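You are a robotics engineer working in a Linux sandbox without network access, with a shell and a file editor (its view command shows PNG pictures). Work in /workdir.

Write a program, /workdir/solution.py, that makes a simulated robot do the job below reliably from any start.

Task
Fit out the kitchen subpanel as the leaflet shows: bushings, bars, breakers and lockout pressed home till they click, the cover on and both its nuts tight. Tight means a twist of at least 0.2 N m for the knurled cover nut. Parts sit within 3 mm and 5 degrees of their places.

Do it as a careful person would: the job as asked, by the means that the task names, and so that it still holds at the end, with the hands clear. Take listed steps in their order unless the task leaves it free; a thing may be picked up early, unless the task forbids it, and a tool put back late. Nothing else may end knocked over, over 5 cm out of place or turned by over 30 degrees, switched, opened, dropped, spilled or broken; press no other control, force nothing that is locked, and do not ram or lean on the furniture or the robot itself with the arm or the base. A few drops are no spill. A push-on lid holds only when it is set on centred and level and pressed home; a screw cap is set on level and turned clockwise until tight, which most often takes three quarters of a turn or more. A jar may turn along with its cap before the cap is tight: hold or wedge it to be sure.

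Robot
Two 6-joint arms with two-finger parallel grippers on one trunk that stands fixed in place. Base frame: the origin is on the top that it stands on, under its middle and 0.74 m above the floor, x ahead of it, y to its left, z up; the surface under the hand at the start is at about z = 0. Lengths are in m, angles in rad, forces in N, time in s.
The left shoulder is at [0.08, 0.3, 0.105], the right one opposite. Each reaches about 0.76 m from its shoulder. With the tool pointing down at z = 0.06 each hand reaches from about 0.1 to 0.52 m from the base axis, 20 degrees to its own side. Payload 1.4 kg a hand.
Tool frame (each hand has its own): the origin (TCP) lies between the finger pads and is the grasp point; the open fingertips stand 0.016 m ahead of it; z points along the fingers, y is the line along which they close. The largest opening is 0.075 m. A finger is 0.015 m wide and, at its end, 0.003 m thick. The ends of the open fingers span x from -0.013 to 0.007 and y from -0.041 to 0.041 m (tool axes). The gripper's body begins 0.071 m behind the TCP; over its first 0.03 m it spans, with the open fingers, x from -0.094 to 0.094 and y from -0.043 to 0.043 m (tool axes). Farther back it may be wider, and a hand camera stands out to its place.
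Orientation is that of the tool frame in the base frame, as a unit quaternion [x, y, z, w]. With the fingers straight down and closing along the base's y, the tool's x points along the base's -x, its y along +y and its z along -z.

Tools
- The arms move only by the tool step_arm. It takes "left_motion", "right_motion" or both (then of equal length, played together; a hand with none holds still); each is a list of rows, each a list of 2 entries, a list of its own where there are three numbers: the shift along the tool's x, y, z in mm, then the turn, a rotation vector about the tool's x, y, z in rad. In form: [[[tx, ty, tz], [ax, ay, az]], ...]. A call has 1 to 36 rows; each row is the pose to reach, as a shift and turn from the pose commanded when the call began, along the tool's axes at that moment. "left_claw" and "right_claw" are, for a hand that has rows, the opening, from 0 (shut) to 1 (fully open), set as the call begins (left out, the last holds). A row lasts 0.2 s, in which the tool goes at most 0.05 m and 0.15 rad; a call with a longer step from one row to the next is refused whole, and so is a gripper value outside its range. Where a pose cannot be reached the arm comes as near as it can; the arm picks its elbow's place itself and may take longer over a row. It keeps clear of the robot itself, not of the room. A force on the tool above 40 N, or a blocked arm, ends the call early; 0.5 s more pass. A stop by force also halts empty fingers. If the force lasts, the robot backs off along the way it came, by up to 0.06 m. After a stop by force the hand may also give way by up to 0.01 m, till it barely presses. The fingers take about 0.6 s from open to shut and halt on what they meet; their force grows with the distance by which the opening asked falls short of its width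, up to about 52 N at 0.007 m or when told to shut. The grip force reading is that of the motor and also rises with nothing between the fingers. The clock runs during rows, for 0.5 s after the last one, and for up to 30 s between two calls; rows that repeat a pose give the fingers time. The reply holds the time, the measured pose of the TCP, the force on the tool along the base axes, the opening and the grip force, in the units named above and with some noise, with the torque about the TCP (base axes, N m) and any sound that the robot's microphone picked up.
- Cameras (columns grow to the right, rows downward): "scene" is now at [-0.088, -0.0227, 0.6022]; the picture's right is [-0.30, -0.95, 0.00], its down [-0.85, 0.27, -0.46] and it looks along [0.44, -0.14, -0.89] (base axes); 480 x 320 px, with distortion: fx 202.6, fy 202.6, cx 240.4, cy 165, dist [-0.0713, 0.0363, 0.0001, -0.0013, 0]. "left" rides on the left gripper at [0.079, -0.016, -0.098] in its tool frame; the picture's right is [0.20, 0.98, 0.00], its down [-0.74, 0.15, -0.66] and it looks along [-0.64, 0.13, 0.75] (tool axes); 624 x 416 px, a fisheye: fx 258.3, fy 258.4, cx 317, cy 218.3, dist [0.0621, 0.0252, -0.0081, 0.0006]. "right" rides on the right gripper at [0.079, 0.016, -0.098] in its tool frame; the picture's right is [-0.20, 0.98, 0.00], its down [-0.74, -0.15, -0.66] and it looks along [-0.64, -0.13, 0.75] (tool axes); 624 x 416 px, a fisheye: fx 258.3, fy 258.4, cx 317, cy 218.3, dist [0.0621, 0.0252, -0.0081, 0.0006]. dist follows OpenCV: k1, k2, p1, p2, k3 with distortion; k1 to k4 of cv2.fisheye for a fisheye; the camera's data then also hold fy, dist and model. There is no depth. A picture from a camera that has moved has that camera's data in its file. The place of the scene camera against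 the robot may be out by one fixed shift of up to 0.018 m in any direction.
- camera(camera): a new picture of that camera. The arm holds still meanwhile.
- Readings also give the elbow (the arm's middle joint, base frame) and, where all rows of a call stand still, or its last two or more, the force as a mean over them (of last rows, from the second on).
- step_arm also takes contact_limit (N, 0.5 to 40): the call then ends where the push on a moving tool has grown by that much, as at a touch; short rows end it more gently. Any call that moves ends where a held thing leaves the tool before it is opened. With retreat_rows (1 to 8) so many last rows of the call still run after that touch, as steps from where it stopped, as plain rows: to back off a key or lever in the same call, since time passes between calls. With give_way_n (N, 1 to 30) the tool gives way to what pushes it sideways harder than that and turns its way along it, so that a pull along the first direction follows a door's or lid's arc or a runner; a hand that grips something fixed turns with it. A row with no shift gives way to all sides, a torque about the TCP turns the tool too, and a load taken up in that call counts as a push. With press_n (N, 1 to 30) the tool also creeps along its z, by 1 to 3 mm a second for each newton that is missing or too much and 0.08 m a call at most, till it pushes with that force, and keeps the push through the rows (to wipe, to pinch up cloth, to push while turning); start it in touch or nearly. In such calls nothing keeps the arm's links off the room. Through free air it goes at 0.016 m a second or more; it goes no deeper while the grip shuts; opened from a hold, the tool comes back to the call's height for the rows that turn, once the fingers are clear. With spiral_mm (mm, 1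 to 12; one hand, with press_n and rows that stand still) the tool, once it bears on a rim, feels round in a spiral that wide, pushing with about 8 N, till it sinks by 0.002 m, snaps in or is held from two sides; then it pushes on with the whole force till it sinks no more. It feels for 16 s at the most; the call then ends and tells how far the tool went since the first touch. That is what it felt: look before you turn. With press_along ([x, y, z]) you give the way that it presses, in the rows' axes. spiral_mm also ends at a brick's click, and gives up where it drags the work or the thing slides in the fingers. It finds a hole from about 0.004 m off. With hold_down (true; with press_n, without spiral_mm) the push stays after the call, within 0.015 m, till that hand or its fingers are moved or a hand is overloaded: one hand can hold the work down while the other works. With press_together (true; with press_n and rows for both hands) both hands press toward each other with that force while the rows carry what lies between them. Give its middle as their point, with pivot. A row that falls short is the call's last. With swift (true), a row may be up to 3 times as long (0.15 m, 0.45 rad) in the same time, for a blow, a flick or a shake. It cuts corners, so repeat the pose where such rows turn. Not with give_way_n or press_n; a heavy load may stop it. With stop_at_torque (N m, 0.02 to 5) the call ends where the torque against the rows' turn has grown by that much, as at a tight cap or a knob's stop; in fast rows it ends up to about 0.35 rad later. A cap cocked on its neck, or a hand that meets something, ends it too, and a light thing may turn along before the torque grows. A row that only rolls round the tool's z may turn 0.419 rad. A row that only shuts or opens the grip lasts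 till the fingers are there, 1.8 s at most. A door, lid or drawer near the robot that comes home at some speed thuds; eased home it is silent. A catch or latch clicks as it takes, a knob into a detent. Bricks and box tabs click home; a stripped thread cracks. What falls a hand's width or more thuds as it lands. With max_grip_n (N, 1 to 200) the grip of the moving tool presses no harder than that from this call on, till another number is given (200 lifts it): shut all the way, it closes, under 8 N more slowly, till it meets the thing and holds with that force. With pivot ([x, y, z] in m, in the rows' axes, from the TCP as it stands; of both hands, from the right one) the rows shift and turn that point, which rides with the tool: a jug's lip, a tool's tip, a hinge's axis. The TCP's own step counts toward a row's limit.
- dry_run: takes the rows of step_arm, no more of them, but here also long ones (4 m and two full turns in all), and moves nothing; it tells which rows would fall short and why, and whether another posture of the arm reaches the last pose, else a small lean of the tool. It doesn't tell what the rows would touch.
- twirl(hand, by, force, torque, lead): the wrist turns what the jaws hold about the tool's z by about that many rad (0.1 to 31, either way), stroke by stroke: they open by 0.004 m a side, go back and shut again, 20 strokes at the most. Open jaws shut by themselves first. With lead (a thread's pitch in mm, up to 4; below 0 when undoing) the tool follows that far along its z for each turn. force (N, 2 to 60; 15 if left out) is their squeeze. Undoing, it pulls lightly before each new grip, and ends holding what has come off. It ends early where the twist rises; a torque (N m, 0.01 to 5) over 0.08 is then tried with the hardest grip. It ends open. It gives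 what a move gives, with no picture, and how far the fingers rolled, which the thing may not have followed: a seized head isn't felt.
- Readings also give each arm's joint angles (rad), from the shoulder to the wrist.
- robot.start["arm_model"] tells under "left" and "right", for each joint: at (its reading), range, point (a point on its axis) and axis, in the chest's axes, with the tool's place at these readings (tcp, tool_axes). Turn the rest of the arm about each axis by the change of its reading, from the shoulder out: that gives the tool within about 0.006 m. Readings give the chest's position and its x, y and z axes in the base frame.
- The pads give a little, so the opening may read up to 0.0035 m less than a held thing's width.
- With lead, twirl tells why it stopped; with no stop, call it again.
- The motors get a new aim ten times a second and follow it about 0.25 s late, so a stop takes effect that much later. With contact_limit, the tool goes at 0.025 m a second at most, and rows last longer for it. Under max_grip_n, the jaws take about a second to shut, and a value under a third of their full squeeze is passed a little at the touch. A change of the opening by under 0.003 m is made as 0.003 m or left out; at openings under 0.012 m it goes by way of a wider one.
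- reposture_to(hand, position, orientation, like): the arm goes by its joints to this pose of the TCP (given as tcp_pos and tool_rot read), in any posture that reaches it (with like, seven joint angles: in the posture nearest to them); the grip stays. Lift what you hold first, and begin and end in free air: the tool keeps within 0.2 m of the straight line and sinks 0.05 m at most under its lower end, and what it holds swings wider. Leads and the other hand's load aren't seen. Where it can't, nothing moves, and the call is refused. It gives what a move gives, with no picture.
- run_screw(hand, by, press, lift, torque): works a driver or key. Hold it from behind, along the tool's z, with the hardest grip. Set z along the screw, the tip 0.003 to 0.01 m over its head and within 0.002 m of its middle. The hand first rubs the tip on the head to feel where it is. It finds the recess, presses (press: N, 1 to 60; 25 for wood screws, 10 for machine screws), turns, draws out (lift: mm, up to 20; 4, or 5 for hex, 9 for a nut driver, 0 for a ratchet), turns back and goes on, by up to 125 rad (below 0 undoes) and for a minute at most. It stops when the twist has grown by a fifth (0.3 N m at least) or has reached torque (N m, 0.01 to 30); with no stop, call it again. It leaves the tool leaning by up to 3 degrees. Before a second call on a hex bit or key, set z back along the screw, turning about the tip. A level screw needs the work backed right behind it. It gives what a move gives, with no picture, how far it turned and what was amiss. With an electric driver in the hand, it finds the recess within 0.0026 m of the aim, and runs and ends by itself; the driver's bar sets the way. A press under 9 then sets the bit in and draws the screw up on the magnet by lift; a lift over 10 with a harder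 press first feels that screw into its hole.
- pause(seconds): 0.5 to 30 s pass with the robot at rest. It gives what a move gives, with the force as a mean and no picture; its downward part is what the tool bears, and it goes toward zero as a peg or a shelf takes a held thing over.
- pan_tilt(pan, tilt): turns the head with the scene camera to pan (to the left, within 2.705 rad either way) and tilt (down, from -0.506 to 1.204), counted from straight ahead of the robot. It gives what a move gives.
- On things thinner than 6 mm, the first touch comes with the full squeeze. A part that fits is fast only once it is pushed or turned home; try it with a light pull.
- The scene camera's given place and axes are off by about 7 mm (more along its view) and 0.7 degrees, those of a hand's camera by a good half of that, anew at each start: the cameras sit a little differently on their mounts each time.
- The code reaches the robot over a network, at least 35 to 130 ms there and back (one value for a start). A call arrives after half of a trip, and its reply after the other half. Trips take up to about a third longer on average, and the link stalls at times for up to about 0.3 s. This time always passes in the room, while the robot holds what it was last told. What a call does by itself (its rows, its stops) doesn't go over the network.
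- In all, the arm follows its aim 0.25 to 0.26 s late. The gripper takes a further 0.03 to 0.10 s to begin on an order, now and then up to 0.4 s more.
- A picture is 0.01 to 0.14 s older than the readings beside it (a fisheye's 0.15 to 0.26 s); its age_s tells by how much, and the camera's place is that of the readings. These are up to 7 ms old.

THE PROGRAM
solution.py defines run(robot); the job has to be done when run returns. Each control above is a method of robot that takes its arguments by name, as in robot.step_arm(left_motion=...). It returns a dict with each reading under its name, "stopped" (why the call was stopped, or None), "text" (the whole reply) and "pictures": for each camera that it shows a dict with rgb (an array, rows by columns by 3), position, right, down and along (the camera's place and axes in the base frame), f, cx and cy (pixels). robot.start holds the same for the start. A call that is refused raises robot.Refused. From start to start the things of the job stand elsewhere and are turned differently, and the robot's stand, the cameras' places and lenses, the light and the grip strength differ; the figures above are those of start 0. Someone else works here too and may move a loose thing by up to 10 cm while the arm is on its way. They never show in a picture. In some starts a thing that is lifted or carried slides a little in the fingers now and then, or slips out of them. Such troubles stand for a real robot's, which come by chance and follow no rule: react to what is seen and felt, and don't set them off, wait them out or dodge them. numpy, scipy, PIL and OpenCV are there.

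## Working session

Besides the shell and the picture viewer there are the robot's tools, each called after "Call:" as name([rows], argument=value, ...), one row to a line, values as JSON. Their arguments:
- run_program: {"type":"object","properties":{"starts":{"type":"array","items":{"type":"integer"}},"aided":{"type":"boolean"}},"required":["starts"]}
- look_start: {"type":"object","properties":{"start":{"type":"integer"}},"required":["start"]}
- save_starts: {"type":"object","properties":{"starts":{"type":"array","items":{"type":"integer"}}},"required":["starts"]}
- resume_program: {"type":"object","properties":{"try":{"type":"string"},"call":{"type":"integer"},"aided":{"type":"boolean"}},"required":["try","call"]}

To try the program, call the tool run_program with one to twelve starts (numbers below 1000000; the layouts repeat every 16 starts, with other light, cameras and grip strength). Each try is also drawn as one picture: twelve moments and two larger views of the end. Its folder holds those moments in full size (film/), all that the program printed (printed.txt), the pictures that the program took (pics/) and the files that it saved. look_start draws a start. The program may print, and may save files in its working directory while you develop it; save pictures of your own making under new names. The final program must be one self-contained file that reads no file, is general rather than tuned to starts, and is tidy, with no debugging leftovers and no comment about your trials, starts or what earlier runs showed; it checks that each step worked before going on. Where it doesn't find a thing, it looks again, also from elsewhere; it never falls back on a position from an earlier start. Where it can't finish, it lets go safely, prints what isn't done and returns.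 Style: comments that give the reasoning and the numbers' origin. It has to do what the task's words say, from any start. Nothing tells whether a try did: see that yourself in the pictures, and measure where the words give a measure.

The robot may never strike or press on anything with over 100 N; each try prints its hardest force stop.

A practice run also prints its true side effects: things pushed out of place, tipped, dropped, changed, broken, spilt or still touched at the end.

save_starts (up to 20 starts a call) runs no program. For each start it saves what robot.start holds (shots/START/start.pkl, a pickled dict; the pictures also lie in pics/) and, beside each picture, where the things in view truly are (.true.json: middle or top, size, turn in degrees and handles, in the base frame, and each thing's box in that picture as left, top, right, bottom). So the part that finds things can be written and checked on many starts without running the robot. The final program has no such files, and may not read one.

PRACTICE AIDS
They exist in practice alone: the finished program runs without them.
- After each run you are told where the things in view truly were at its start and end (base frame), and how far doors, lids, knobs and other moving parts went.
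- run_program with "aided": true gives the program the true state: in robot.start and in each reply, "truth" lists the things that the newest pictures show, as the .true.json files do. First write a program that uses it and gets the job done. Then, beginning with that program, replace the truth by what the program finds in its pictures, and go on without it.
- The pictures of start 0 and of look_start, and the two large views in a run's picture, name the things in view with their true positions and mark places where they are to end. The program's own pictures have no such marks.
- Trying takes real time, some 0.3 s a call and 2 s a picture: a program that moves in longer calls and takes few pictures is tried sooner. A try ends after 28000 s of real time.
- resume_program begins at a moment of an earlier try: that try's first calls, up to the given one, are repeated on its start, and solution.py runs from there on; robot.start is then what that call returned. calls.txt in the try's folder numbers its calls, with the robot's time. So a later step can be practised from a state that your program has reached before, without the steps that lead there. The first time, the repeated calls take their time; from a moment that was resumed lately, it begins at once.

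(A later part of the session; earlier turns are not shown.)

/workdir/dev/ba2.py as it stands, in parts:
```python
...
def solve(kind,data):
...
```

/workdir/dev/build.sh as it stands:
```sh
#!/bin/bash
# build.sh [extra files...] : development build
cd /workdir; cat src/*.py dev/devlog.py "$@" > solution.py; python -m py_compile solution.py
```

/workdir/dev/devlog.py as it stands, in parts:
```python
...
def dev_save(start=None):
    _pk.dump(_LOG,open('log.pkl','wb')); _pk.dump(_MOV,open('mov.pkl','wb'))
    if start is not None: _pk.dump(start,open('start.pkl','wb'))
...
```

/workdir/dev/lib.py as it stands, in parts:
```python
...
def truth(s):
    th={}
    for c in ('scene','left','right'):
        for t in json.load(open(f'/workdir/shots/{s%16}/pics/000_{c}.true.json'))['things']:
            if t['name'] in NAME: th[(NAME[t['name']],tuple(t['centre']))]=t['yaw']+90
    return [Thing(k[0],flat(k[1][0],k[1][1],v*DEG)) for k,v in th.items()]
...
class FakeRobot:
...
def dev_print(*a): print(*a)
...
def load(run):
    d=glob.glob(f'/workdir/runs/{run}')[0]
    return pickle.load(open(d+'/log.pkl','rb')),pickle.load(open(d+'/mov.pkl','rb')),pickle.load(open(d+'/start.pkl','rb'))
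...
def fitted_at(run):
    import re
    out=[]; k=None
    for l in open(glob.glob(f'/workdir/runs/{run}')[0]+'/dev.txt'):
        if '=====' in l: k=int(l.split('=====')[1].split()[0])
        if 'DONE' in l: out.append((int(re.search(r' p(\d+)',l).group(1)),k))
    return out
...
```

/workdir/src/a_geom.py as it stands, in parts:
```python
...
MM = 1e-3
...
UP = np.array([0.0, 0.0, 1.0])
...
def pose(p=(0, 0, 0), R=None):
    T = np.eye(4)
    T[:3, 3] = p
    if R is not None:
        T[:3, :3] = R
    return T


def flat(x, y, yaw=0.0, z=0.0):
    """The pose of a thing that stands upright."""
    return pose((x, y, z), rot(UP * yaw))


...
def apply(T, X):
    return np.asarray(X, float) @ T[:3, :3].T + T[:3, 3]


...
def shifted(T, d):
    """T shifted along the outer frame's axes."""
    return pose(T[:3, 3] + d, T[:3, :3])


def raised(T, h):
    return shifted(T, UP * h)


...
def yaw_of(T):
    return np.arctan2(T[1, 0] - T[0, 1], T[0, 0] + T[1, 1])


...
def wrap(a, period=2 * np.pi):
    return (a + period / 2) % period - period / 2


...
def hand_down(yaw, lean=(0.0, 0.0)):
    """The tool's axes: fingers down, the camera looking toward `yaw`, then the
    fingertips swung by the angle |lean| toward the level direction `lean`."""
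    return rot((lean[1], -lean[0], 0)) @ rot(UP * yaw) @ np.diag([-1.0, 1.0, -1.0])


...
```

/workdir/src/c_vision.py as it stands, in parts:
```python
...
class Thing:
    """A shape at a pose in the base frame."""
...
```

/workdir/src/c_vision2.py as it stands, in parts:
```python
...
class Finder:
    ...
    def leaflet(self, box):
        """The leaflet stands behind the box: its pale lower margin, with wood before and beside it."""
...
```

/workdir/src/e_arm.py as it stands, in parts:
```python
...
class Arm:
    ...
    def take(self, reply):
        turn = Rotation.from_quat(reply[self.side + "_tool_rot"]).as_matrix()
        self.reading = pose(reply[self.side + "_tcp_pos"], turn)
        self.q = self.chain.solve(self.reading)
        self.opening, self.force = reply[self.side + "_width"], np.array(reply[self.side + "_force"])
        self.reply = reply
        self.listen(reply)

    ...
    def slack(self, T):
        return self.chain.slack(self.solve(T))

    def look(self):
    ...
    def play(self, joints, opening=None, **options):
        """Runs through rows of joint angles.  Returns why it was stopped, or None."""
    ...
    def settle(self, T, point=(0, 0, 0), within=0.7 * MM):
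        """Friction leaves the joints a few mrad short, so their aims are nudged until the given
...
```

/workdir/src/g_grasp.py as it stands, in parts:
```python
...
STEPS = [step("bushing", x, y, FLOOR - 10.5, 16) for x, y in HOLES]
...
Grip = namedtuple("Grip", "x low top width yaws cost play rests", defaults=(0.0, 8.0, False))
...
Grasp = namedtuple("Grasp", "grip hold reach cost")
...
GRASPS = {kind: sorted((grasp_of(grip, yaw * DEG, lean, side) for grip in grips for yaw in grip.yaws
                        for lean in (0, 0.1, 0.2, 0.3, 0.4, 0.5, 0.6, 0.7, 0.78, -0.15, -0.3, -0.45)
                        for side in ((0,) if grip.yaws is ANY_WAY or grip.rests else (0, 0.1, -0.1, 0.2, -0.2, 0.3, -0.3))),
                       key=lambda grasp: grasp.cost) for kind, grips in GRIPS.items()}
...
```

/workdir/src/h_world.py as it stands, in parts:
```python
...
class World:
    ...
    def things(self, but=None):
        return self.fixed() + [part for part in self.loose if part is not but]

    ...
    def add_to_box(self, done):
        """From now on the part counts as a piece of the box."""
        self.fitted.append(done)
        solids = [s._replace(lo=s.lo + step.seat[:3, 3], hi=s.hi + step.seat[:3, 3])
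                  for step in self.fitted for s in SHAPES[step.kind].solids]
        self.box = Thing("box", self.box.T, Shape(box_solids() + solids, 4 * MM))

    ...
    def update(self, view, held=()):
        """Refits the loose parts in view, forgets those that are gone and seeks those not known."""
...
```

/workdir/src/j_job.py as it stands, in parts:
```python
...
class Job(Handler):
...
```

```bash
cd /workdir && cat >> dev/devlog.py <<'EOF'
class Counting:
    """robot proxy that counts calls like calls.txt does"""
    def __init__(self,robot,start=None,n=0): self._r=robot; self.start=start or robot.start; self.Refused=robot.Refused; self.n=n; self.truth=None
    def __getattr__(self,name):
        f=getattr(self._r,name)
        def call(**k):
            self.n+=1; r=f(**k)
            if r.get('truth') is not None: self.truth=r['truth']
            return r
        return call
def dev_state(job):
    def arm(a): return dict(values=a.calibration.values,sightings=a.calibration.sightings,fingers=a.calibration.fingers,aim=a.aim,bias=a.bias,reply={k:v for k,v in a.reply.items() if k!='pictures'},
        held=a.held and (a.held.kind,a.held.T),grasp=a.grasp and (tuple(a.grasp.grip),)+tuple(a.grasp[1:]),as_gripped=a.as_gripped,guessed=a.aim_guessed)
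    w=job.world
    return dict(arms={a.side:arm(a) for a in job.arms},box=w.box.T,leaflet=w.leaflet.T,fitted=[k for k,s in enumerate(STEPS) if any(s is d for d in w.fitted)],loose=[(p.kind,p.T,p.facing) for p in w.loose],out=job.out.side)
def dev_checkpoint(name=''):
    job=_JOB[0]; dev_print('  ckpt',job.robot.n,name); _pk.dump(dev_state(job),open(f'ckpt_{job.robot.n}.pkl','wb'))
def dev_restore(robot,run,call):
    d=f'/workdir/runs/{run}/'; s=_pk.load(open(d+f'ckpt_{call}.pkl','rb'))
    job=Job(Counting(robot,_pk.load(open(d+'start.pkl','rb')),call)); _JOB[0]=job; job.dev_things=lambda: job.world.things()
    for a in job.arms:
        e=s['arms'][a.side]; c=a.calibration; c.values,c.sightings,c.fingers=e['values'],e['sightings'],e['fingers']
        a.take({**e['reply'],'text':''}); a.aim,a.bias,a.as_gripped,a.aim_guessed=e['aim'],e['bias'],e['as_gripped'],e['guessed']
        a.held=e['held'] and Thing(*e['held']); a.grasp=e['grasp'] and Grasp(Grip(*e['grasp'][0]),*e['grasp'][1:])
    w=job.world; w.box=Thing('box',s['box']); w.leaflet=Thing('leaflet',s['leaflet'])
    for k in s['fitted']: w.add_to_box(STEPS[k])
    for k,T,f in s['loose']:
        t=Thing(k,T); t.facing=f; w.loose.append(t)
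    job.out=job.right if s['out']=='right' else job.left
    return job
def dev_truth(word):
    t=_JOB[0].robot.truth
    t=t.get('things',t) if isinstance(t,dict) else t or []
    return [{k:v for k,v in e.items() if k not in('box','name','size')} for e in t if word in e.get('name','')]
EOF
cat > dev/mkck.py <<'EOF'
from lib import *
log,mov,st=load('010_start7')
e=log[122]; m=mov[356]; print(e['name'],m['tag'],m['args'],m['rep']['time'],e['time'])
def arm(side):
    l=[x for x in log[:123] if x['side']==side][-1]; mm=[x for x in mov[:357] if x['side']==side][-1]
    d=dict(values=l['cal'],sightings=[],fingers=None,aim=mm['aim'],bias=mm['bias'],reply=m['rep'],held=None,grasp=None,as_gripped=None,guessed=False)
    if side=='right':
        g=GRASPS['nut'][0]; d.update(held=e['held'],grasp=(tuple(g.grip),)+tuple(g[1:]),guessed=True)
        a=Arm(FakeRobot(st),'right'); a.take(m['rep']); d['aim']=shifted(d['aim'],UP*(a.reading[2,3]-d['aim'][2,3]-6.2/3500))
    return d
th=e['things']; print([t[0] for t in th])
s=dict(arms={k:arm(k) for k in('left','right')},box=th[0][1],leaflet=th[1][1],fitted=[k for p,k in fitted_at('010_start7')],loose=[(k,T,1.0) for k,T in th[5:]],out='right')
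print(s['fitted']); pickle.dump(s,open('/workdir/runs/010_start7/ckpt_479.pkl','wb'))
print(m['rep'].keys())
EOF
cd dev && python mkck.py; sed -n 1,3p ../runs/010_start7/calls.txt; cat ../shots/7/pics/000_scene.true.json | head -c 900
```

```text
press press {'right_motion': 15, 'press_n': 5, 'press_along': [np.float64(-0.0022728805862692082), np.float64(-0.0036139209006801182), np.float64(0.9999908867532563)]} 762.0 762.0
['box', 'leaflet', 'mast', 'pedestal', 'pedestal', 'lockout', 'neutral', 'nut', 'ground']
[0, 1, 2, 3, 6, 7, 8, 9, 10, 11, 12, 13]
dict_keys(['stopped', 'time', 'left_tcp_pos', 'left_tool_rot', 'left_force', 'left_mean force', 'left_torque', 'left_width', 'left_grasp_force', 'left_joint angles', 'left_elbow', 'right_tcp_pos', 'right_tool_rot', 'right_force', 'right_mean force', 'right_torque', 'right_width', 'right_grasp_force', 'right_joint angles', 'right_elbow', "right joints allow a turn about the tool's z of", 'chest position', 'chest axes', 'head pan, tilt'])
1 3.9 s step_arm
2 7.3 s step_arm
3 7.4 s camera
{"time_s": 0.0, "things": [{"name": "subpanel cover", "centre": [0.287, 0.161, 0.015], "size": [0.28, 0.21, 0.03], "yaw": -79.0, "tilt": 0, "foot_top_z": [0.0, 0.03], "box": [88, 169, 197, 271]}, {"name": "cable bushing", "centre": [0.187, -0.324, 0.011], "size": [0.03, 0.03, 0.021], "yaw": -74.0, "tilt": 0, "foot_top_z": [0.0, 0.021], "box": [293, 185, 303, 196]}, {"name": "cable bushing", "centre": [0.144, -0.463, 0.011], "size": [0.03, 0.03, 0.021], "yaw": -127.0, "tilt": 0, "foot_top_z": [0.0, 0.021]}, {"name": "cable bushing", "centre": [0.209, -0.536, 0.011], "size": [0.03, 0.03, 0.021], "yaw": -109.0, "tilt": 0, "foot_top_z": [0.0, 0.021]}, {"name": "cable bushing", "centre": [0.146, -0.598, 0.011], "size": [0.03, 0.03, 0.021], "yaw":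 -80.0, "tilt": 0, "foot_top_z": [0.0, 0.021]}, {"name": "white neutral bar", "centre": [0.459, 0.027, 0.011], "size": [0.08, 0.014, 0.022], "yaw": -
```

```bash
cd /workdir && cat > dev/e7.py <<'EOF'
import traceback
def run(robot):
    job=dev_restore(robot,'010_start7',479); arm=job.right
    try:
        def tell(w):
            r=arm.reply
            dev_print(w,'tip',(apply(arm.T,arm.held.T[:3,3])*1000).round(1),'roll',round(arm.q[5],2),'F',arm.force,'M',r['right_torque'],'w',round(arm.opening*1000,1),r['right_grasp_force'],r['stopped'])
        def see(w):
            arm.look(); dev_print('   truth',w,dev_truth('nut'))
        see('start'); tell('start')
        T0=arm.T; c=apply(T0,arm.held.T[:3,3]); q0=arm.q[5]
        def at(roll,drop): return raised(flat(c[0],c[1],roll-q0)@flat(-c[0],-c[1])@T0,-drop)
        rolls=[r for r in np.arange(-2.4,2.4,0.05) if arm.slack(at(r,0))>0.05 and abs(wrap(arm.solve(at(r,0))[5]-r))<0.5]
        lo,hi=min(rolls),max(rolls); dev_print('rolls',lo,hi)
        now=q0; drop=0
        def sweep(a,b,step,d0,d1,**o):
            n=int(abs(b-a)/step)+1
            rows=[arm.solve(at(a+(b-a)*f,d0+(d1-d0)*f))+arm.bias for f in np.arange(1,n+1)/n]
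            return arm.play(rows+rows[-1:],**o)
        stops=0
        for k in range(14):
            stopped=sweep(now,lo,0.12,drop+1.2*MM,drop+1.8*MM,stop_at_torque=0.3)
            tell(f'stroke {k}'); see('after')
            if stopped: stops+=1; break
            drop=c[2]-apply(arm.T,arm.held.T[:3,3])[2]
            arm.play([arm.chain.solve(arm.aim)]*3,38*MM); tell(' open'); see('open')
            sweep(lo,hi,0.35,drop,drop,swift=True); arm.settle(at(hi,drop),arm.held.T[:3,3]); tell(' back')
            arm.play([arm.chain.solve(arm.aim)]*5,0.0,max_grip_n=30); tell(' shut'); now=hi
        dev_checkpoint('stop')
    except Exception: dev_print(traceback.format_exc())
    finally: dev_save(job.robot.start)
EOF
dev/build.sh dev/e7.py
```

```text
(no output)
```

Call:
resume_program(try="010_start7", call=479, aided=true)

```text
start 7: the program ran to its end; ended at 883 s after 60 calls; force stops 0; side effects: sp nut2 is still touched; picture: runs/011_start7/film.png
truly, at the start (base frame, m): subpanel cover middle [0.287, 0.161, 0.015], turned -79.0 degrees; cable bushing middle [0.187, -0.324, 0.011], turned -74.0 degrees; cable bushing middle [0.144, -0.463, 0.011], turned -127.0 degrees; cable bushing middle [0.209, -0.536, 0.011], turned -109.0 degrees; cable bushing middle [0.146, -0.598, 0.011], turned -80.0 degrees; white neutral bar middle [0.459, 0.027, 0.011], turned -112.0 degrees; green ground bar middle [0.537, 0.121, 0.011], turned -69.0 degrees; wide main breaker middle [0.453, -0.392, 0.034], turned -79.0 degrees; yellow topped breaker middle [0.336, -0.531, 0.034], turned -101.0 degrees; blue topped breaker middle [0.328, -0.377, 0.034], turned -58.0 degrees; white topped breaker middle [0.455, -0.598, 0.034], turned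 -87.0 degrees; yellow topped breaker middle [0.47, -0.458, 0.034], turned -87.0 degrees; yellow topped breaker middle [0.433, -0.53, 0.034], turned -83.0 degrees; blue topped breaker middle [0.376, -0.47, 0.034], turned -95.0 degrees; knurled cover nut middle [0.595, -0.028, 0.007], turned -122.0 degrees; knurled cover nut middle [0.572, 0.05, 0.007], turned -102.0 degrees
truly, at the end (base frame, m): subpanel cover middle [0.33, -0.201, 0.077], turned -90.0 degrees; white neutral bar middle [0.459, 0.027, 0.011], turned -112.0 degrees; green ground bar middle [0.147, 0.044, 0.011], turned -91.0 degrees; wide main breaker middle [0.375, -0.116, 0.054], turned -90.0 degrees; yellow topped breaker middle [0.375, -0.242, 0.054], turned -90.0 degrees; blue topped breaker middle [0.375, -0.298, 0.054], turned -90.0 degrees; white topped breaker middle [0.375, -0.214, 0.054], turned -90.0 degrees; yellow topped breaker middle [0.375, -0.158, 0.054], turned -90.0 degrees; yellow topped breaker middle [0.375, -0.27, 0.054], turned -90.0 degrees; blue topped breaker middle [0.375, -0.186, 0.054], turned -90.0 degrees; knurled cover nut middle [0.595, -0.028, 0.007], turned -122.0 degrees; knurled cover nut middle [0.3, -0.081, 0.074], turned 46.0 degrees; handle lockout middle [0.133, -0.658, 0.01], turned 5.0 degrees; leaflet middle [0.644, -0.301, 0.133], turned -94.0 degrees
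```

```bash
cd /workdir; cat runs/011_start7/dev.txt | sed -e "s/'centre'//g; s/'foot_top_z'//g" | cut -c1-260; cat runs/011_start7/printed.txt | tail -5
```

```text
[0s p1 m0]    truth start [{: [0.595, -0.028, 0.007], 'yaw': -122.0, 'tilt': 0, : [0.0, 0.014]}, {: [0.3, -0.081, 0.078], 'yaw': -159.0, 'tilt': 0, : [0.071, 0.085]}]
[0s p1 m0] start tip [295.4 -82.   68.8] roll 0.02 F [-0.1  1.2  6.2] M [-0.29, 0.0, 0.05] w 23.0 58.0 None
[0s p1 m0] rolls -2.100000000000001 2.099999999999984
[767s p1 m1] stroke 0 tip [292.4 -84.4  67.6] roll -1.97 F [ 2.6 -3.   9.7] M [0.19, 0.05, 0.09] w 23.0 58.1 None
[767s p2 m1]    truth after [{: [0.595, -0.028, 0.007], 'yaw': -122.0, 'tilt': 0, : [0.0, 0.014]}, {: [0.3, -0.081, 0.078], 'yaw': 81.0, 'tilt': 0, : [0.071, 0.085]}]
[768s p2 m2]  open tip [292.3 -85.4  67.7] roll -1.97 F [-2.6 -2.4 -1.2] M [0.01, 0.0, -0.01] w 38.0 0.1 None
[768s p3 m2]    truth open [{: [0.595, -0.028, 0.007], 'yaw': -122.0, 'tilt': 0, : [0.0, 0.014]}, {: [0.3, -0.081, 0.078], 'yaw': 80.0, 'tilt': 0, : [0.071, 0.085]}]
[775s p3 m7]  back tip [295.6 -83.3  67.4] roll 1.98 F [2.  2.1 0.7] M [0.0, 0.03, 0.03] w 38.0 0.1 None
[777s p3 m8]  shut tip [296.1 -83.1  67.3] roll 1.98 F [1.  0.  1.6] M [-0.04, 0.03, -0.04] w 25.0 27.0 None
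[785s p3 m9] stroke 1 tip [292.2 -80.7  66.4] roll -1.97 F [0.8 1.9 3.4] M [0.03, 0.05, 0.06] w 24.8 26.2 None
[785s p4 m9]    truth after [{: [0.595, -0.028, 0.007], 'yaw': -122.0, 'tilt': 0, : [0.0, 0.014]}, {: [0.3, -0.081, 0.077], 'yaw': -156.0, 'tilt': 0, : [0.07, 0.084]}]
[786s p4 m10]  open tip [294.5 -82.5  65. ] roll -1.98 F [ 1.4  1.1 -0.3] M [0.02, 0.04, 0.06] w 37.8 0.0 None
[786s p5 m10]    truth open [{: [0.595, -0.028, 0.007], 'yaw': -122.0, 'tilt': 0, : [0.0, 0.014]}, {: [0.3, -0.081, 0.077], 'yaw': -156.0, 'tilt': 0, : [0.07, 0.084]}]
[790s p5 m12]  back tip [295.4 -82.5  66.1] roll 1.98 F [2.7 4.  1.9] M [-0.02, 0.04, -0.04] w 37.8 0.1 None
[793s p5 m13]  shut tip [295.8 -83.2  66.8] roll 1.99 F [-2.8 -2.1  0.1] M [0.17, -0.16, 0.02] w 25.0 27.0 None
[800s p5 m14] stroke 2 tip [292.4 -81.2  65.6] roll -1.97 F [0.1 1.3 2.7] M [0.15, -0.08, 0.05] w 25.0 26.0 None
[800s p6 m14]    truth after [{: [0.595, -0.028, 0.007], 'yaw': -122.0, 'tilt': 0, : [0.0, 0.014]}, {: [0.3, -0.081, 0.076], 'yaw': -38.0, 'tilt': 0, : [0.069, 0.083]}]
[802s p6 m15]  open tip [293.8 -82.3  64.8] roll -1.97 F [-1.2 -0.4 -0.5] M [0.03, 0.1, 0.03] w 38.0 0.0 None
[802s p7 m15]    truth open [{: [0.595, -0.028, 0.007], 'yaw': -122.0, 'tilt': 0, : [0.0, 0.014]}, {: [0.3, -0.081, 0.076], 'yaw': -38.0, 'tilt': 0, : [0.069, 0.083]}]
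[805s p7 m16]  back tip [295.6 -82.1  65.1] roll 1.98 F [1.7 3.2 1. ] M [0.0, 0.05, -0.01] w 38.0 0.1 None
[807s p7 m17]  shut tip [295.6 -83.   65.7] roll 1.99 F [ 2.3  3.5 -0.4] M [-0.02, 0.03, -0.03] w 23.8 26.7 None
[815s p7 m18] stroke 3 tip [292.1 -81.1  64.3] roll -1.97 F [ 0.9 -0.2 -0.5] M [-0.01, 0.23, 0.09] w 23.6 26.5 None
[815s p8 m18]    truth after [{: [0.595, -0.028, 0.007], 'yaw': -122.0, 'tilt': 0, : [0.0, 0.014]}, {: [0.3, -0.081, 0.076], 'yaw': 81.0, 'tilt': 0, : [0.069, 0.083]}]
[816s p8 m19]  open tip [294.4 -82.   64.5] roll -1.97 F [-2.7 -2.3 -1.6] M [0.06, -0.03, 0.05] w 37.6 0.0 None
[816s p9 m19]    truth open [{: [0.595, -0.028, 0.007], 'yaw': -122.0, 'tilt': 0, : [0.0, 0.014]}, {: [0.3, -0.081, 0.076], 'yaw': 81.0, 'tilt': 0, : [0.069, 0.083]}]
[820s p9 m20]  back tip [295.3 -82.6  64.2] roll 1.99 F [2.2 3.7 0. ] M [0.03, 0.0, -0.01] w 37.6 0.2 None
[822s p9 m21]  shut tip [295.7 -82.5  65. ] roll 1.99 F [-2.3 -3.5  0. ] M [0.22, -0.11, 0.02] w 25.0 27.6 None
[830s p9 m22] stroke 4 tip [292.2 -81.1  63.1] roll -1.97 F [1.6 1.  4. ] M [0.11, -0.05, 0.05] w 24.8 25.3 None
[830s p10 m22]    truth after [{: [0.595, -0.028, 0.007], 'yaw': -122.0, 'tilt': 0, : [0.0, 0.014]}, {: [0.3, -0.081, 0.075], 'yaw': -155.0, 'tilt': 0, : [0.068, 0.082]}]
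[831s p10 m23]  open tip [293.  -81.9  63.1] roll -1.97 F [0.4 1.8 1.3] M [0.02, 0.05, 0.05] w 37.8 0.1 None
[831s p11 m23]    truth open [{: [0.595, -0.028, 0.007], 'yaw': -122.0, 'tilt': 0, : [0.0, 0.014]}, {: [0.3, -0.081, 0.075], 'yaw': -155.0, 'tilt': 0, : [0.068, 0.082]}]
[836s p11 m26]  back tip [294.7 -81.9  63.1] roll 1.98 F [-2.  -0.4 -0.2] M [-0.04, -0.02, -0.03] w 37.8 0.0 None
[838s p11 m27]  shut tip [294.2 -82.8  63.5] roll 1.99 F [-2.7 -3.2 -0.4] M [0.3, -0.25, 0.0] w 25.4 27.5 None
[848s p11 m28] stroke 5 tip [291.5 -81.3  62.8] roll -1.95 F [ 3.3 -0.3  4.3] M [0.3, 0.03, 0.23] w 25.2 27.2 None
[848s p12 m28]    truth after [{: [0.595, -0.028, 0.007], 'yaw': -122.0, 'tilt': 0, : [0.0, 0.014]}, {: [0.3, -0.081, 0.074], 'yaw': -33.0, 'tilt': 0, : [0.067, 0.081]}]
[850s p12 m29]  open tip [290.1 -82.   63.3] roll -1.94 F [ 0.1 -0.5  0.6] M [0.02, -0.01, 0.03] w 38.2 0.0 None
[850s p13 m29]    truth open [{: [0.595, -0.028, 0.007], 'yaw': -122.0, 'tilt': 0, : [0.0, 0.014]}, {: [0.3, -0.081, 0.074], 'yaw': -33.0, 'tilt': 0, : [0.067, 0.081]}]
[856s p13 m34]  back tip [295.8 -82.5  63. ] roll 1.98 F [-0.7 -2.4  0.8] M [-0.03, -0.05, 0.01] w 38.2 0.2 None
[858s p13 m35]  shut tip [295.3 -81.8  62.9] roll 1.98 F [-0.8 -2.9  1.6] M [0.26, -0.19, 0.03] w 23.8 25.6 None
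[868s p13 m36] stroke 6 tip [291.3 -79.   62.5] roll -1.96 F [ 1.6 -0.7  8. ] M [-0.14, -0.25, 0.11] w 23.6 28.4 None
[868s p14 m36]    truth after [{: [0.595, -0.028, 0.007], 'yaw': -122.0, 'tilt': 0, : [0.0, 0.014]}, {: [0.3, -0.081, 0.074], 'yaw': 82.0, 'tilt': 0, : [0.067, 0.081]}]
[870s p14 m37]  open tip [289.6 -80.   63.2] roll -1.95 F [ 1.  -0.7  2. ] M [0.01, 0.02, -0.03] w 37.6 0.0 None
[870s p15 m37]    truth open [{: [0.595, -0.028, 0.007], 'yaw': -122.0, 'tilt': 0, : [0.0, 0.014]}, {: [0.3, -0.081, 0.074], 'yaw': 82.0, 'tilt': 0, : [0.067, 0.081]}]
[877s p15 m42]  back tip [296.  -81.9  61.6] roll 1.99 F [ 1.9 -4.5 18.3] M [0.24, -0.15, 0.02] w 37.3 0.0 None
[879s p15 m43]  shut tip [295.2 -81.   61.2] roll 1.98 F [ 4.2 -4.5 18.6] M [0.09, 0.28, -0.04] w 25.0 26.5 None
[883s p15 m44]   note right stopped in row 9 (right hand): the torque grew by the amount asked; the commanded pose is now the measured one ['stopped in row 9 (right hand): the torque grew by the amount asked; the commanded pose is now the measured one']
[883s p15 m44] stroke 7 tip [293.7 -84.   63.4] roll 1.12 F [2.1 3.6 5.8] M [0.13, -0.14, -0.02] w 23.6 27.8 stopped in row 9 (right hand): the torque grew by the amount asked; the commanded pose is now the measured one
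[883s p16 m44]    truth after [{: [0.595, -0.028, 0.007], 'yaw': -122.0, 'tilt': 0, : [0.0, 0.014]}, {: [0.3, -0.081, 0.074], 'yaw': 46.0, 'tilt': 0, : [0.067, 0.081]}]
[883s p16 m44]   ckpt 539 stop
```

```bash
cd /workdir && cat > dev/e7.py <<'EOF'
import traceback
def run(robot):
    job=dev_restore(robot,'010_start7',479); arm=job.right
    try:
        def tell(w):
            r=arm.reply
            dev_print(w,'tip',(apply(arm.T,arm.held.T[:3,3])*1000).round(1),'roll',round(arm.q[5],2),'F',arm.force,'M',r['right_torque'],r.get('right_mean torque'),'w',round(arm.opening*1000,1),r['right_grasp_force'],bool(r['stopped']))
        def see(w):
            arm.look(); dev_print('   truth',w,[(e['centre'][2],e['yaw']) for e in dev_truth('nut') if e['centre'][2]>0.05])
        see('start'); tell('start')
        T0=arm.T; c=apply(T0,arm.held.T[:3,3]); q0=arm.q[5]
        def at(roll,drop): return raised(flat(c[0],c[1],roll-q0)@flat(-c[0],-c[1])@T0,-drop)
        lo,hi=-2.05,2.05
        now=q0; drop=1*MM
        def sweep(a,b,step,d0,d1,rest=1,**o):
            n=int(abs(b-a)/step)+1
            rows=[arm.solve(at(a+(b-a)*f,d0+(d1-d0)*f))+arm.bias for f in np.arange(1,n+1)/n]
            return arm.play(rows+rows[-1:]*rest,**o)
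        for k in range(14):
            stopped=sweep(now,lo,0.12,drop,drop+0.6*MM,stop_at_torque=0.25)
            tell(f'stroke {k}'); see('after')
            if stopped: break
            drop=(k*0.6-1)*MM
            arm.play([arm.chain.solve(arm.aim)]*2,38*MM)
            sweep(lo,hi,0.35,drop,drop,swift=True); tell(' back')
            arm.play([arm.chain.solve(arm.aim)]*5,0.0,max_grip_n=30); tell(' shut'); now=hi
        dev_checkpoint('stop')
        # afresh from the top of the roll, in small steps
        for force in (30,200):
            now=q0+wrap(yaw_of(arm.T@pose(R=hand_down(0)))-yaw_of(T0@pose(R=hand_down(0))))
            arm.play([arm.chain.solve(arm.aim)]*3,38*MM); see('open')
            sweep(now,1.0,0.35,drop,drop,swift=True); now=1.0; arm.settle(at(now,drop),arm.held.T[:3,3]); tell(' back')
            arm.play([arm.chain.solve(arm.aim)]*6,0.0,max_grip_n=force); tell(' shut'); see('shut')
            for k in range(14):
                sweep(now,now-0.12,0.13,drop,drop,rest=2); now-=0.12; tell(f'  step {now:.2f}'); see('')
    except Exception: dev_print(traceback.format_exc())
    finally: dev_save(job.robot.start)
EOF
dev/build.sh dev/e7.py
```

```text
(no output)
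```

Call:
resume_program(try="010_start7", call=479, aided=true)

```text
start 7: the program ran to its end; ended at 958 s after 116 calls; force stops 0; side effects: sp cover is still touched; picture: runs/012_start7/film.png
truly, at the start (base frame, m): subpanel cover middle [0.287, 0.161, 0.015], turned -79.0 degrees; cable bushing middle [0.187, -0.324, 0.011], turned -74.0 degrees; cable bushing middle [0.144, -0.463, 0.011], turned -127.0 degrees; cable bushing middle [0.209, -0.536, 0.011], turned -109.0 degrees; cable bushing middle [0.146, -0.598, 0.011], turned -80.0 degrees; white neutral bar middle [0.459, 0.027, 0.011], turned -112.0 degrees; green ground bar middle [0.537, 0.121, 0.011], turned -69.0 degrees; wide main breaker middle [0.453, -0.392, 0.034], turned -79.0 degrees; yellow topped breaker middle [0.336, -0.531, 0.034], turned -101.0 degrees; blue topped breaker middle [0.328, -0.377, 0.034], turned -58.0 degrees; white topped breaker middle [0.455, -0.598, 0.034], turned -87.0 degrees; yellow topped breaker middle [0.47, -0.458, 0.034], turned -87.0 degrees; yellow topped breaker middle [0.433, -0.53, 0.034], turned -83.0 degrees; blue topped breaker middle [0.376, -0.47, 0.034], turned -95.0 degrees; knurled cover nut middle [0.595, -0.028, 0.007], turned -122.0 degrees; knurled cover nut middle [0.572, 0.05, 0.007], turned -102.0 degrees
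truly, at the end (base frame, m): subpanel cover middle [0.33, -0.199, 0.077], turned -90.0 degrees; white neutral bar middle [0.459, 0.027, 0.011], turned -112.0 degrees; green ground bar middle [0.147, 0.044, 0.011], turned -91.0 degrees; wide main breaker middle [0.375, -0.116, 0.054], turned -90.0 degrees; yellow topped breaker middle [0.375, -0.242, 0.054], turned -90.0 degrees; blue topped breaker middle [0.375, -0.298, 0.054], turned -90.0 degrees; white topped breaker middle [0.375, -0.214, 0.054], turned -90.0 degrees; yellow topped breaker middle [0.375, -0.158, 0.054], turned -90.0 degrees; yellow topped breaker middle [0.375, -0.27, 0.054], turned -90.0 degrees; blue topped breaker middle [0.375, -0.186, 0.054], turned -90.0 degrees; knurled cover nut middle [0.595, -0.028, 0.007], turned -122.0 degrees; knurled cover nut middle [0.3, -0.081, 0.072], turned -172.0 degrees; handle lockout middle [0.133, -0.658, 0.01], turned 5.0 degrees; leaflet middle [0.644, -0.301, 0.133], turned -94.0 degrees
```

```bash
cd /workdir; cat runs/012_start7/dev.txt | sed -e 's/^\[[0-9a-z ]*\]//' | awk '/truth/{printf "%s\n",$0; next}{printf "%s", $0; if($1=="back"||$1=="note")printf "\n"}' | cut -c1-260 | tail -62
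```

```text
    truth start [(0.078, -159.0)]
 start tip [295.4 -82.   68.8] roll 0.02 F [-0.1  1.2  6.2] M [-0.29, 0.0, 0.05] None w 23.0 58.0 False stroke 0 tip [292.5 -84.5  67.6] roll -1.92 F [ 2.7 -2.4  9.8] M [0.0, 0.07, 0.09] None w 23.0 58.1 False    truth after [(0.078, 83.0)]
  back tip [294.8 -81.8  67.1] roll 1.92 F [2.2 2.5 0.4] M [0.01, 0.01, -0.04] None w 38.0 0.0 False
  shut tip [294.3 -82.8  67.2] roll 1.93 F [1.8 3.8 2.4] M [-0.02, 0.05, -0.02] None w 24.7 26.3 False stroke 1 tip [292.3 -82.1  66.8] roll -1.92 F [3.6 1.4 3.1] M [-0.11, 0.21, 0.13] None w 23.6 27.6 False    truth after [(0.077, -142.0)]
  back tip [294.7 -81.5  66.4] roll 1.93 F [0.6 3.6 0.3] M [0.01, 0.0, -0.01] None w 37.6 0.0 False
  shut tip [294.7 -82.6  67.2] roll 1.93 F [-1.1 -1.8  0.3] M [0.09, -0.03, 0.01] None w 24.5 27.3 False stroke 2 tip [292.5 -82.4  66.3] roll -1.92 F [2.7 1.4 2.5] M [-0.06, 0.04, 0.06] None w 23.6 26.3 False    truth after [(0.076, -7.0)]
  back tip [294.7 -81.3  66.1] roll 1.92 F [ 1.5  1.9 -1.2] M [0.04, 0.0, 0.02] None w 37.6 0.0 False
  shut tip [294.9 -82.9  66.3] roll 1.93 F [1.7 2.1 1.4] M [-0.04, 0.08, -0.01] None w 24.5 26.6 False stroke 3 tip [292.5 -82.5  65.6] roll -1.92 F [-2.3 -2.7 -0.4] M [0.25, -0.29, 0.08] None w 23.6 26.4 False    truth after [(0.076, 128.0)]
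  back tip [294.  -82.1  65.5] roll 1.92 F [-1.4 -0.6 -1.2] M [0.02, 0.03, -0.01] None w 37.6 0.1 False
  shut tip [294.9 -82.8  66.7] roll 1.93 F [-3.1 -3.1  0.2] M [0.25, -0.14, 0.03] None w 24.5 27.0 False stroke 4 tip [292.1 -81.9  65.6] roll -1.92 F [2.9 2.  0.1] M [0.2, -0.07, 0.08] None w 23.6 26.0 False    truth after [(0.075, -97.0)]
  back tip [294.9 -81.1  64.8] roll 1.92 F [2.4 2.4 0.8] M [0.02, 0.01, -0.02] None w 37.6 0.1 False
  shut tip [294.9 -83.   65.9] roll 1.93 F [1.4 2.1 1.4] M [0.06, 0.04, -0.01] None w 24.5 26.8 False stroke 5 tip [292.4 -82.   64.7] roll -1.92 F [ 2.6  2.1 -0.1] M [0.03, 0.0, 0.03] None w 23.6 28.7 False    truth after [(0.075, 39.0)]
  back tip [294.2 -81.2  64.2] roll 1.92 F [ 0.7  0.2 -0.6] M [0.03, 0.02, 0.01] None w 37.6 0.0 False
  shut tip [294.1 -82.5  64.4] roll 1.92 F [-2.2 -2.7  0.6] M [0.04, -0.06, -0.02] None w 24.5 27.1 False stroke 6 tip [292.3 -82.4  64. ] roll -1.92 F [ 1.5 -0.2  0.6] M [0.24, -0.34, 0.05] None w 23.6 28.9 False    truth after [(0.074, 174.0)]
  back tip [295.  -82.5  63.9] roll 1.92 F [ 1.6  1.4 -0.6] M [0.06, -0.01, -0.04] None w 37.6 0.0 False
  shut tip [294.7 -82.8  64. ] roll 1.92 F [1.2 2.8 1.8] M [0.04, -0.03, -0.03] None w 24.5 26.9 False stroke 7 tip [292.2 -81.2  63.1] roll -1.93 F [3.  2.6 2.5] M [-0.09, 0.22, 0.04] None w 23.6 26.3 False    truth after [(0.073, -52.0)]
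  back tip [296.2 -82.8  63.7] roll 1.92 F [1.7 3.6 0.5] M [-0.03, -0.04, -0.01] None w 37.4 0.0 False
  shut tip [295.4 -83.   63.6] roll 1.93 F [2.9 2.5 1.2] M [-0.05, 0.03, 0.0] None w 24.5 26.7 False stroke 8 tip [291.9 -81.5  63. ] roll -1.92 F [1.6 0.2 1.3] M [0.19, -0.04, 0.09] None w 23.6 27.1 False    truth after [(0.073, 84.0)]
  back tip [297.7 -83.   63.8] roll 1.92 F [2.1 3.5 1.1] M [-0.03, -0.01, -0.06] None w 37.6 0.1 False
  shut tip [296.2 -83.1  63.1] roll 1.92 F [-2.  -2.6 -0.4] M [0.28, -0.12, 0.01] None w 24.5 27.1 False stroke 9 tip [291.9 -80.5  63.1] roll -1.91 F [2.7 1.6 0.5] M [0.09, 0.08, 0.2] None w 23.6 26.2 False    truth after [(0.072, -141.0)]
  back tip [297.6 -83.4  63.6] roll 1.92 F [3.4 3.1 1.7] M [-0.01, 0.04, -0.07] None w 37.4 0.0 False
  shut tip [297.1 -82.9  63.3] roll 1.92 F [-0.7 -2.2 -1.2] M [0.04, 0.03, -0.05] None w 24.3 27.3 False   note right stopped in row 5 (right hand): the torque grew by the amount asked; the commanded pose is now the measured one ['stopped in row 5 (right hand)
 stroke 10 tip [296.4 -85.1  63.6] roll 1.49 F [2.2 4.1 2.4] M [-0.16, 0.11, -0.17] None w 23.6 26.5 True    truth after [(0.072, -158.0)]
   ckpt 532 stop    truth open [(0.072, -158.0)]
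  back tip [294.9 -81.8  64.8] roll 0.9 F [-2.3 -3.4 -1.2] M [0.05, 0.0, -0.02] None w 37.6 0.0 False
  shut tip [293.6 -82.5  64.9] roll 0.9 F [-2.4 -3.5 -0.2] M [0.15, -0.23, 0.05] None w 24.7 27.3 False    truth shut [(0.072, -158.0)]
   step 0.88 tip [294.2 -82.6  64.8] roll 0.79 F [-1.5 -1.8  0.7] M [0.08, -0.13, 0.04] None w 23.8 26.5 False    truth  [(0.072, -157.0)]
   step 0.76 tip [294.3 -82.8  65.1] roll 0.71 F [0.9 1.4 1.4] M [0.04, 0.0, 0.33] None w 23.6 28.5 False    truth  [(0.072, -158.0)]
   step 0.64 tip [294.4 -82.9  65. ] roll 0.62 F [-4.  -3.6 -0.6] M [0.05, -0.03, 0.53] None w 23.6 29.2 False    truth  [(0.072, -162.0)]
   step 0.52 tip [294.5 -83.3  64.8] roll 0.51 F [-2.9 -3.   0.1] M [0.04, -0.07, 0.52] None w 24.1 32.3 False    truth  [(0.072, -164.0)]
   step 0.40 tip [294.3 -82.8  65.1] roll 0.39 F [-3.3 -3.3  0.1] M [0.1, 0.04, 0.31] None w 24.8 28.5 False    truth  [(0.072, -164.0)]
   step 0.28 tip [294.5 -82.8  64.9] roll 0.28 F [-3.4 -3.5  0. ] M [0.02, -0.17, 0.28] None w 25.0 30.3 False    truth  [(0.072, -164.0)]
   step 0.16 tip [294.8 -82.5  64.9] roll 0.16 F [-4.4 -3.6 -0.2] M [-0.05, -0.18, 0.19] None w 24.8 29.4 False    truth  [(0.072, -164.0)]
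   step 0.04 tip [295.  -82.4  64.5] roll 0.04 F [-2.8 -1.7 -0.3] M [0.06, 0.04, 0.04] None w 24.1 28.5 False    truth  [(0.072, -164.0)]
   step -0.08 tip [295.9 -82.2  64.7] roll -0.05 F [-5.3 -3.9  0.3] M [0.04, -0.14, 0.2] None w 23.2 28.2 False    truth  [(0.072, -164.0)]
   step -0.20 tip [296.6 -81.8  64.6] roll -0.13 F [4.5 4.8 5.4] M [-0.14, 0.01, 0.49] None w 23.6 28.9 False    truth  [(0.072, -164.0)]
   step -0.32 tip [297.9 -81.6  64.6] roll -0.23 F [0.6 1.4 2.4] M [-0.03, 0.01, 0.5] None w 24.1 33.2 False    truth  [(0.072, -164.0)]
   step -0.44 tip [298.9 -81.6  64.9] roll -0.35 F [2.2 1.2 2.5] M [0.11, 0.09, 0.35] None w 24.7 29.2 False    truth  [(0.072, -164.0)]
   step -0.56 tip [304.8 -79.7  63.7] roll -0.49 F [-0.6 -3.3  0.8] M [0.08, 0.02, 0.07] None w 19.3 27.6 False    truth  [(0.072, -164.0)]
   note right stopped in row 3 (right hand): the held thing left the tool; the commanded pose is now the measured one ['stopped in row 3 (right hand): the held thing left the tool; the commanded pose is now the measured one']
   step -0.68 tip [313.2 -78.1  63.9] roll -0.6 F [0.5 0.1 0.1] M [0.01, -0.04, -0.02] None w 0.0 44.4 True    truth  [(0.072, -164.0)]
    truth open [(0.072, -164.0)]
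  back tip [295.9 -82.5  64.2] roll 0.9 F [-0.3  0.9 -0.4] M [-0.05, 0.02, -0.09] None w 38.0 0.2 False
  shut tip [293.6 -82.2  64.1] roll 0.9 F [-2.7 -2.  -0.1] M [0.26, -0.39, -0.01] None w 24.8 58.0 False    truth shut [(0.072, -164.0)]
   step 0.88 tip [294.2 -82.3  64.1] roll 0.82 F [-5.5 -3.6 -0.5] M [0.18, -0.48, 0.22] None w 24.5 58.1 False    truth  [(0.072, -164.0)]
   step 0.76 tip [294.6 -81.1  64. ] roll 0.69 F [-3.5 -2.2 -0.6] M [0.01, -0.18, 0.0] None w 23.6 57.9 False    truth  [(0.072, -164.0)]
   step 0.64 tip [295.  -80.7  64. ] roll 0.62 F [-5.5 -2.6 -0.8] M [0.02, -0.55, 0.41] None w 23.0 57.9 False    truth  [(0.072, -164.0)]
   step 0.52 tip [295.4 -80.8  64.1] roll 0.54 F [-5.4 -2.   0.2] M [-0.12, -0.48, 0.76] None w 23.2 58.2 False    truth  [(0.072, -168.0)]
   step 0.40 tip [295.9 -80.6  64.1] roll 0.45 F [-2.6  0.8 -0.1] M [-0.17, -0.47, 0.89] None w 23.4 57.9 False    truth  [(0.072, -171.0)]
   step 0.28 tip [296.4 -79.5  64.1] roll 0.33 F [-5.1 -1.1 -0.7] M [-0.01, -0.27, 0.77] None w 24.1 58.2 False    truth  [(0.072, -171.0)]
   step 0.16 tip [297.6 -78.5  64.2] roll 0.21 F [0.9 3.5 0.9] M [-0.09, -0.07, 0.6] None w 24.5 58.1 False    truth  [(0.072, -172.0)]
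   note right stopped in row 3 (right hand): the held thing left the tool; the commanded pose is now the measured one ['stopped in row 3 (right hand): the held thing left the tool; the commanded pose is now the measured one']
   step 0.04 tip [305.7 -68.5  63.9] roll 0.06 F [1.  1.6 2. ] M [-0.06, 0.0, 0.03] None w 0.0 44.8 True    truth  [(0.072, -172.0)]
 Traceback (most recent call last):  File "solution.py", line 1940, in run    sweep(now,now-0.12,0.13,drop,drop,rest=2); now-=0.12; tell(f'  step {now:.2f}'); see('')    ~~~~~^^^^^^^^^^^^^^^^^^^^^^^^^^^^^^^^^^^^  File "solution.py", line 1923, in sweep    retu
```

```bash
cd /workdir/dev && cat > t15.py <<'EOF'
from lib import *
log,mov,st=load(sys.argv[1]); a=Arm(FakeRobot(st),'right')
for i,m in enumerate(mov):
    if i<int(sys.argv[2]): continue
    qa=a.chain.solve(m['aim']); r=m['rep']
    print(i,((m['q']-qa)*1000).round(0),((np.array(r['right_tcp_pos'])-m['aim'][:3,3])*1000).round(1),r['right_force'],r['right_torque'],r.get('right_mean force'),m['extra'][:1] and m['extra'][0][:40])
EOF
python t15.py 012_start7 26 | cut -c1-200
```

```text
26 [-1.  4. -8.  6.  1. -5.] [-0.3 -0.9 -0.9] [1.6, 1.4, -0.6] [0.06, -0.01, -0.04] None []
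27 [ -0.   7. -12.   8.  -1.  -1.] [-0.7 -1.2 -0.8] [1.2, 2.8, 1.8] [0.04, -0.03, -0.03] [0.91, 1.74, 0.8] []
28 [-1.  1. -7.  0. 12. 11.] [-3.1  0.2 -1.2] [3.0, 2.6, 2.5] [-0.09, 0.22, 0.04] None []
29 [-0.  0. -7. -2. 14. 10.] [-3.6  0.3 -1.3] [-0.3, -0.9, 0.2] [-0.03, 0.05, -0.01] [-0.17, -0.38, -0.1] []
30 [-0.  0. -3.  3. -7. -4.] [ 0.8 -1.1 -0.5] [1.7, 3.6, 0.5] [-0.03, -0.04, -0.01] None []
31 [-2.  5. -8.  5. -2.  0.] [-0.  -1.4 -0.6] [2.9, 2.5, 1.2] [-0.05, 0.03, 0.0] [1.82, 2.79, 1.66] []
32 [-1.  2. -7. -1. 12. 16.] [-3.4 -0.1 -0.7] [1.6, 0.2, 1.3] [0.19, -0.04, 0.09] None []
33 [-1.  2. -5.  2.  5.  6.] [-1.3 -0.3 -0.6] [0.9, -0.1, -0.9] [-0.01, 0.08, 0.02] [0.26, -0.57, -0.35] []
34 [ -1.   2.  -4.   7. -11.  -4.] [ 2.1 -1.3  0.2] [2.1, 3.5, 1.1] [-0.03, -0.01, -0.06] None []
35 [-0.  4. -8.  7. -8. -1.] [ 0.7 -1.4 -0.5] [-2.0, -2.6, -0.4] [0.28, -0.12, 0.01] [-1.49, -2.12, 0.12] []
36 [-2.  4. -7.  2. 18. 27.] [-3.4  0.7 -0.1] [2.7, 1.6, 0.5] [0.09, 0.08, 0.2] None []
37 [ -1.   7. -10.   3.  16.  11.] [-3.5  0.6 -0.1] [2.2, 1.2, 1.2] [0.03, 0.04, 0.05] [2.92, 1.73, 1.33] []
38 [ -2.   3.  -4.   5. -11.  -4.] [ 2.  -1.7  0.6] [3.4, 3.1, 1.7] [-0.01, 0.04, -0.07] None []
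39 [ -0.   5.  -7.   8. -10.  -3.] [ 1.5 -1.2  0.3] [-0.7, -2.2, -1.2] [0.04, 0.03, -0.05] [0.32, -1.46, 0.71] []
40 [ 240.  -70.   86.  -30.   14. 3427.] [ 0.9 -4.   3.1] [2.2, 4.1, 2.4] [-0.16, 0.11, -0.17] None stopped in row 5 (right hand): the torqu
41 [ -1.   1.  -0. -16.  -0.  -4.] [-2.3 -3.3  0.4] [0.3, 0.2, 0.9] [-0.05, 0.05, 0.03] [-0.21, -0.06, 1.26] []
42 [ 3.  1. -5.  3.  3. 18.] [-0.7  0.8 -0.8] [-1.9, 0.0, 0.3] [0.01, -0.1, -0.01] None []
43 [ 4.  0. -1.  1.  1. 22.] [-0.   1.4 -0.1] [0.1, -1.5, -0.5] [0.0, -0.01, 0.02] None []
44 [  1.   7. -13.   8.   3.  24.] [-0.5 -0.3 -1. ] [0.2, 0.1, -0.3] [-0.02, -0.01, 0.06] None []
45 [ -1.  12. -15.  11.   4.  24.] [-0.1 -0.6 -0.3] [-2.8, -2.2, -0.5] [0.03, -0.05, 0.0] None []
46 [ 1.  7. -9.  3.  4. 22.] [-0.8 -0.3 -0.1] [-2.3, -3.4, -1.2] [0.05, 0.0, -0.02] None []
47 [ 1.  4. -5. -5.  6. 18.] [-2.  -0.9  0. ] [-2.4, -3.5, -0.2] [0.15, -0.23, 0.05] [-2.19, -2.59, -0.13] []
48 [ 2.  6. -9. -1.  2. 18.] [-1.5 -1.  -0. ] [-1.5, -1.8, 0.7] [0.08, -0.13, 0.04] [-2.2, -2.15, 0.21] []
49 [ 3.  5. -6. -8.  4. 50.] [-1.3 -1.3  0.3] [0.9, 1.4, 1.4] [0.04, 0.0, 0.33] [-2.17, -1.73, 0.54] []
50 [  6.   8. -10.  -5.   2.  68.] [-1.2 -1.5  0.3] [-4.0, -3.6, -0.6] [0.05, -0.03, 0.53] [-3.7, -2.77, 0.19] []
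51 [  5.   9. -13.  -2.   2.  67.] [-1.1 -2.   0.1] [-2.9, -3.0, 0.1] [0.04, -0.07, 0.52] [-3.99, -3.09, 0.03] []
52 [ 5.  2. -3. -9.  3. 51.] [-1.4 -1.6  0.3] [-3.3, -3.3, 0.1] [0.1, 0.04, 0.31] [-3.79, -3.82, 0.16] []
53 [ 3.  5. -7. -4.  4. 47.] [-1.2 -1.7  0.2] [-3.4, -3.5, 0.0] [0.02, -0.17, 0.28] [-3.67, -3.04, -0.26] []
54 [ 1.  4. -6. -2.  5. 39.] [-0.9 -1.5  0.2] [-4.4, -3.6, -0.2] [-0.05, -0.18, 0.19] [-4.39, -2.63, 0.09] []
55 [ 2.  3. -6. -1.  1. 24.] [-1.  -1.4 -0.2] [-2.8, -1.7, -0.3] [0.06, 0.04, 0.04] [-0.88, -1.18, 0.5] []
56 [ 3.  2. -3. -1. -0. 40.] [-0.1 -1.3  0.1] [-5.3, -3.9, 0.3] [0.04, -0.14, 0.2] [-3.74, -2.76, 0.39] []
57 [ 3.  2. -3.  4.  4. 68.] [ 0.5 -1.1 -0. ] [4.5, 4.8, 5.4] [-0.14, 0.01, 0.49] [3.66, 4.4, 3.99] []
58 [ 2. -1.  2.  4.  3. 71.] [ 1.6 -0.9  0. ] [0.6, 1.4, 2.4] [-0.03, 0.01, 0.5] [1.79, 0.77, 2.56] []
59 [ 2. -0.  3.  6. -3. 60.] [ 2.4 -0.8  0.3] [2.2, 1.2, 2.5] [0.11, 0.09, 0.35] [2.85, 0.91, 2.27] []
60 [ -2.  -1.   2.  28. -16.  29.] [ 7.9  1.  -0.8] [-0.6, -3.3, 0.8] [0.08, 0.02, 0.07] [1.87, -1.07, 1.56] []
61 [ -4.   3.   1.  57. -33.  25.] [15.6  2.6 -0.6] [0.5, 0.1, 0.1] [0.01, -0.04, -0.02] [4.87, -0.74, 3.11] stopped in row 3 (right hand): the held 
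62 [ 1. -3.  4. -9.  0.  1.] [-1.  -0.4  0.2] [-1.9, -2.5, -1.6] [0.02, -0.04, 0.01] [-2.25, -2.5, -0.79] []
63 [ 0. -1. -0. -7.  5. -3.] [-2.  -0.9 -0.4] [3.3, 2.9, 1.3] [-0.02, 0.02, -0.04] None []
64 [ -0.  -3.   4. -13.   7.  -4.] [-2.3 -1.   0.2] [-1.3, -1.9, -1.4] [0.0, 0.01, -0.06] None []
65 [  3.  -6.  11. -21.   5.  -7.] [-3.  -0.4  1.1] [1.2, 1.8, 1.2] [0.01, 0.01, -0.03] None []
66 [  1.  -4.   5. -16.   4. -10.] [-2.8 -1.3  0.1] [1.3, 3.8, 2.1] [-0.01, -0.03, 0.01] None []
67 [ -1.  -1.   1. -12.   5.  -6.] [-2.3 -1.7 -0. ] [-0.3, 0.9, -0.4] [-0.05, 0.02, -0.09] None []
68 [  2.  -4.   4. -20.   9.  -9.] [-4.5 -1.4 -0.1] [-2.7, -2.0, -0.1] [0.26, -0.39, -0.01] [-2.86, -2.55, -0.34] []
69 [  3.  -0.  -0. -17.   9.  14.] [-3.9 -1.4 -0. ] [-5.5, -3.6, -0.5] [0.18, -0.48, 0.22] [-5.2, -4.35, 0.01] []
70 [  4.  -3.   3. -14.   8.  -1.] [-3.6 -0.2 -0.1] [-3.5, -2.2, -0.6] [0.01, -0.18, 0.0] [-4.23, -2.34, 0.06] []
71 [  5.  -1.   1. -13.  14.  37.] [-3.1  0.2  0. ] [-5.5, -2.6, -0.8] [0.02, -0.55, 0.41] [-6.08, -3.32, -0.11] []
72 [  6.   3.  -4. -10.  15.  64.] [-2.8  0.1  0.1] [-5.4, -2.0, 0.2] [-0.12, -0.48, 0.76] [-5.95, -1.69, 0.16] []
73 [  7.  -0.   0. -12.  17.  80.] [-2.2  0.3  0.2] [-2.6, 0.8, -0.1] [-0.17, -0.47, 0.89] [-6.32, -2.06, 0.43] []
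74 [  5.  -3.   4. -10.  22.  74.] [-1.7  1.3  0.2] [-5.1, -1.1, -0.7] [-0.01, -0.27, 0.77] [-5.47, -1.36, 0.03] []
75 [ 6. -4.  7. -4. 14. 53.] [-0.6  2.5  0.3] [0.9, 3.5, 0.9] [-0.09, -0.07, 0.6] [-1.23, 2.03, 1.1] []
76 [ 1.  2.  4. 50. 23.  9.] [ 7.  11.9  0. ] [1.0, 1.6, 2.0] [-0.06, 0.0, 0.03] [2.18, 4.03, 3.18] stopped in row 3 (right hand): the held 
```

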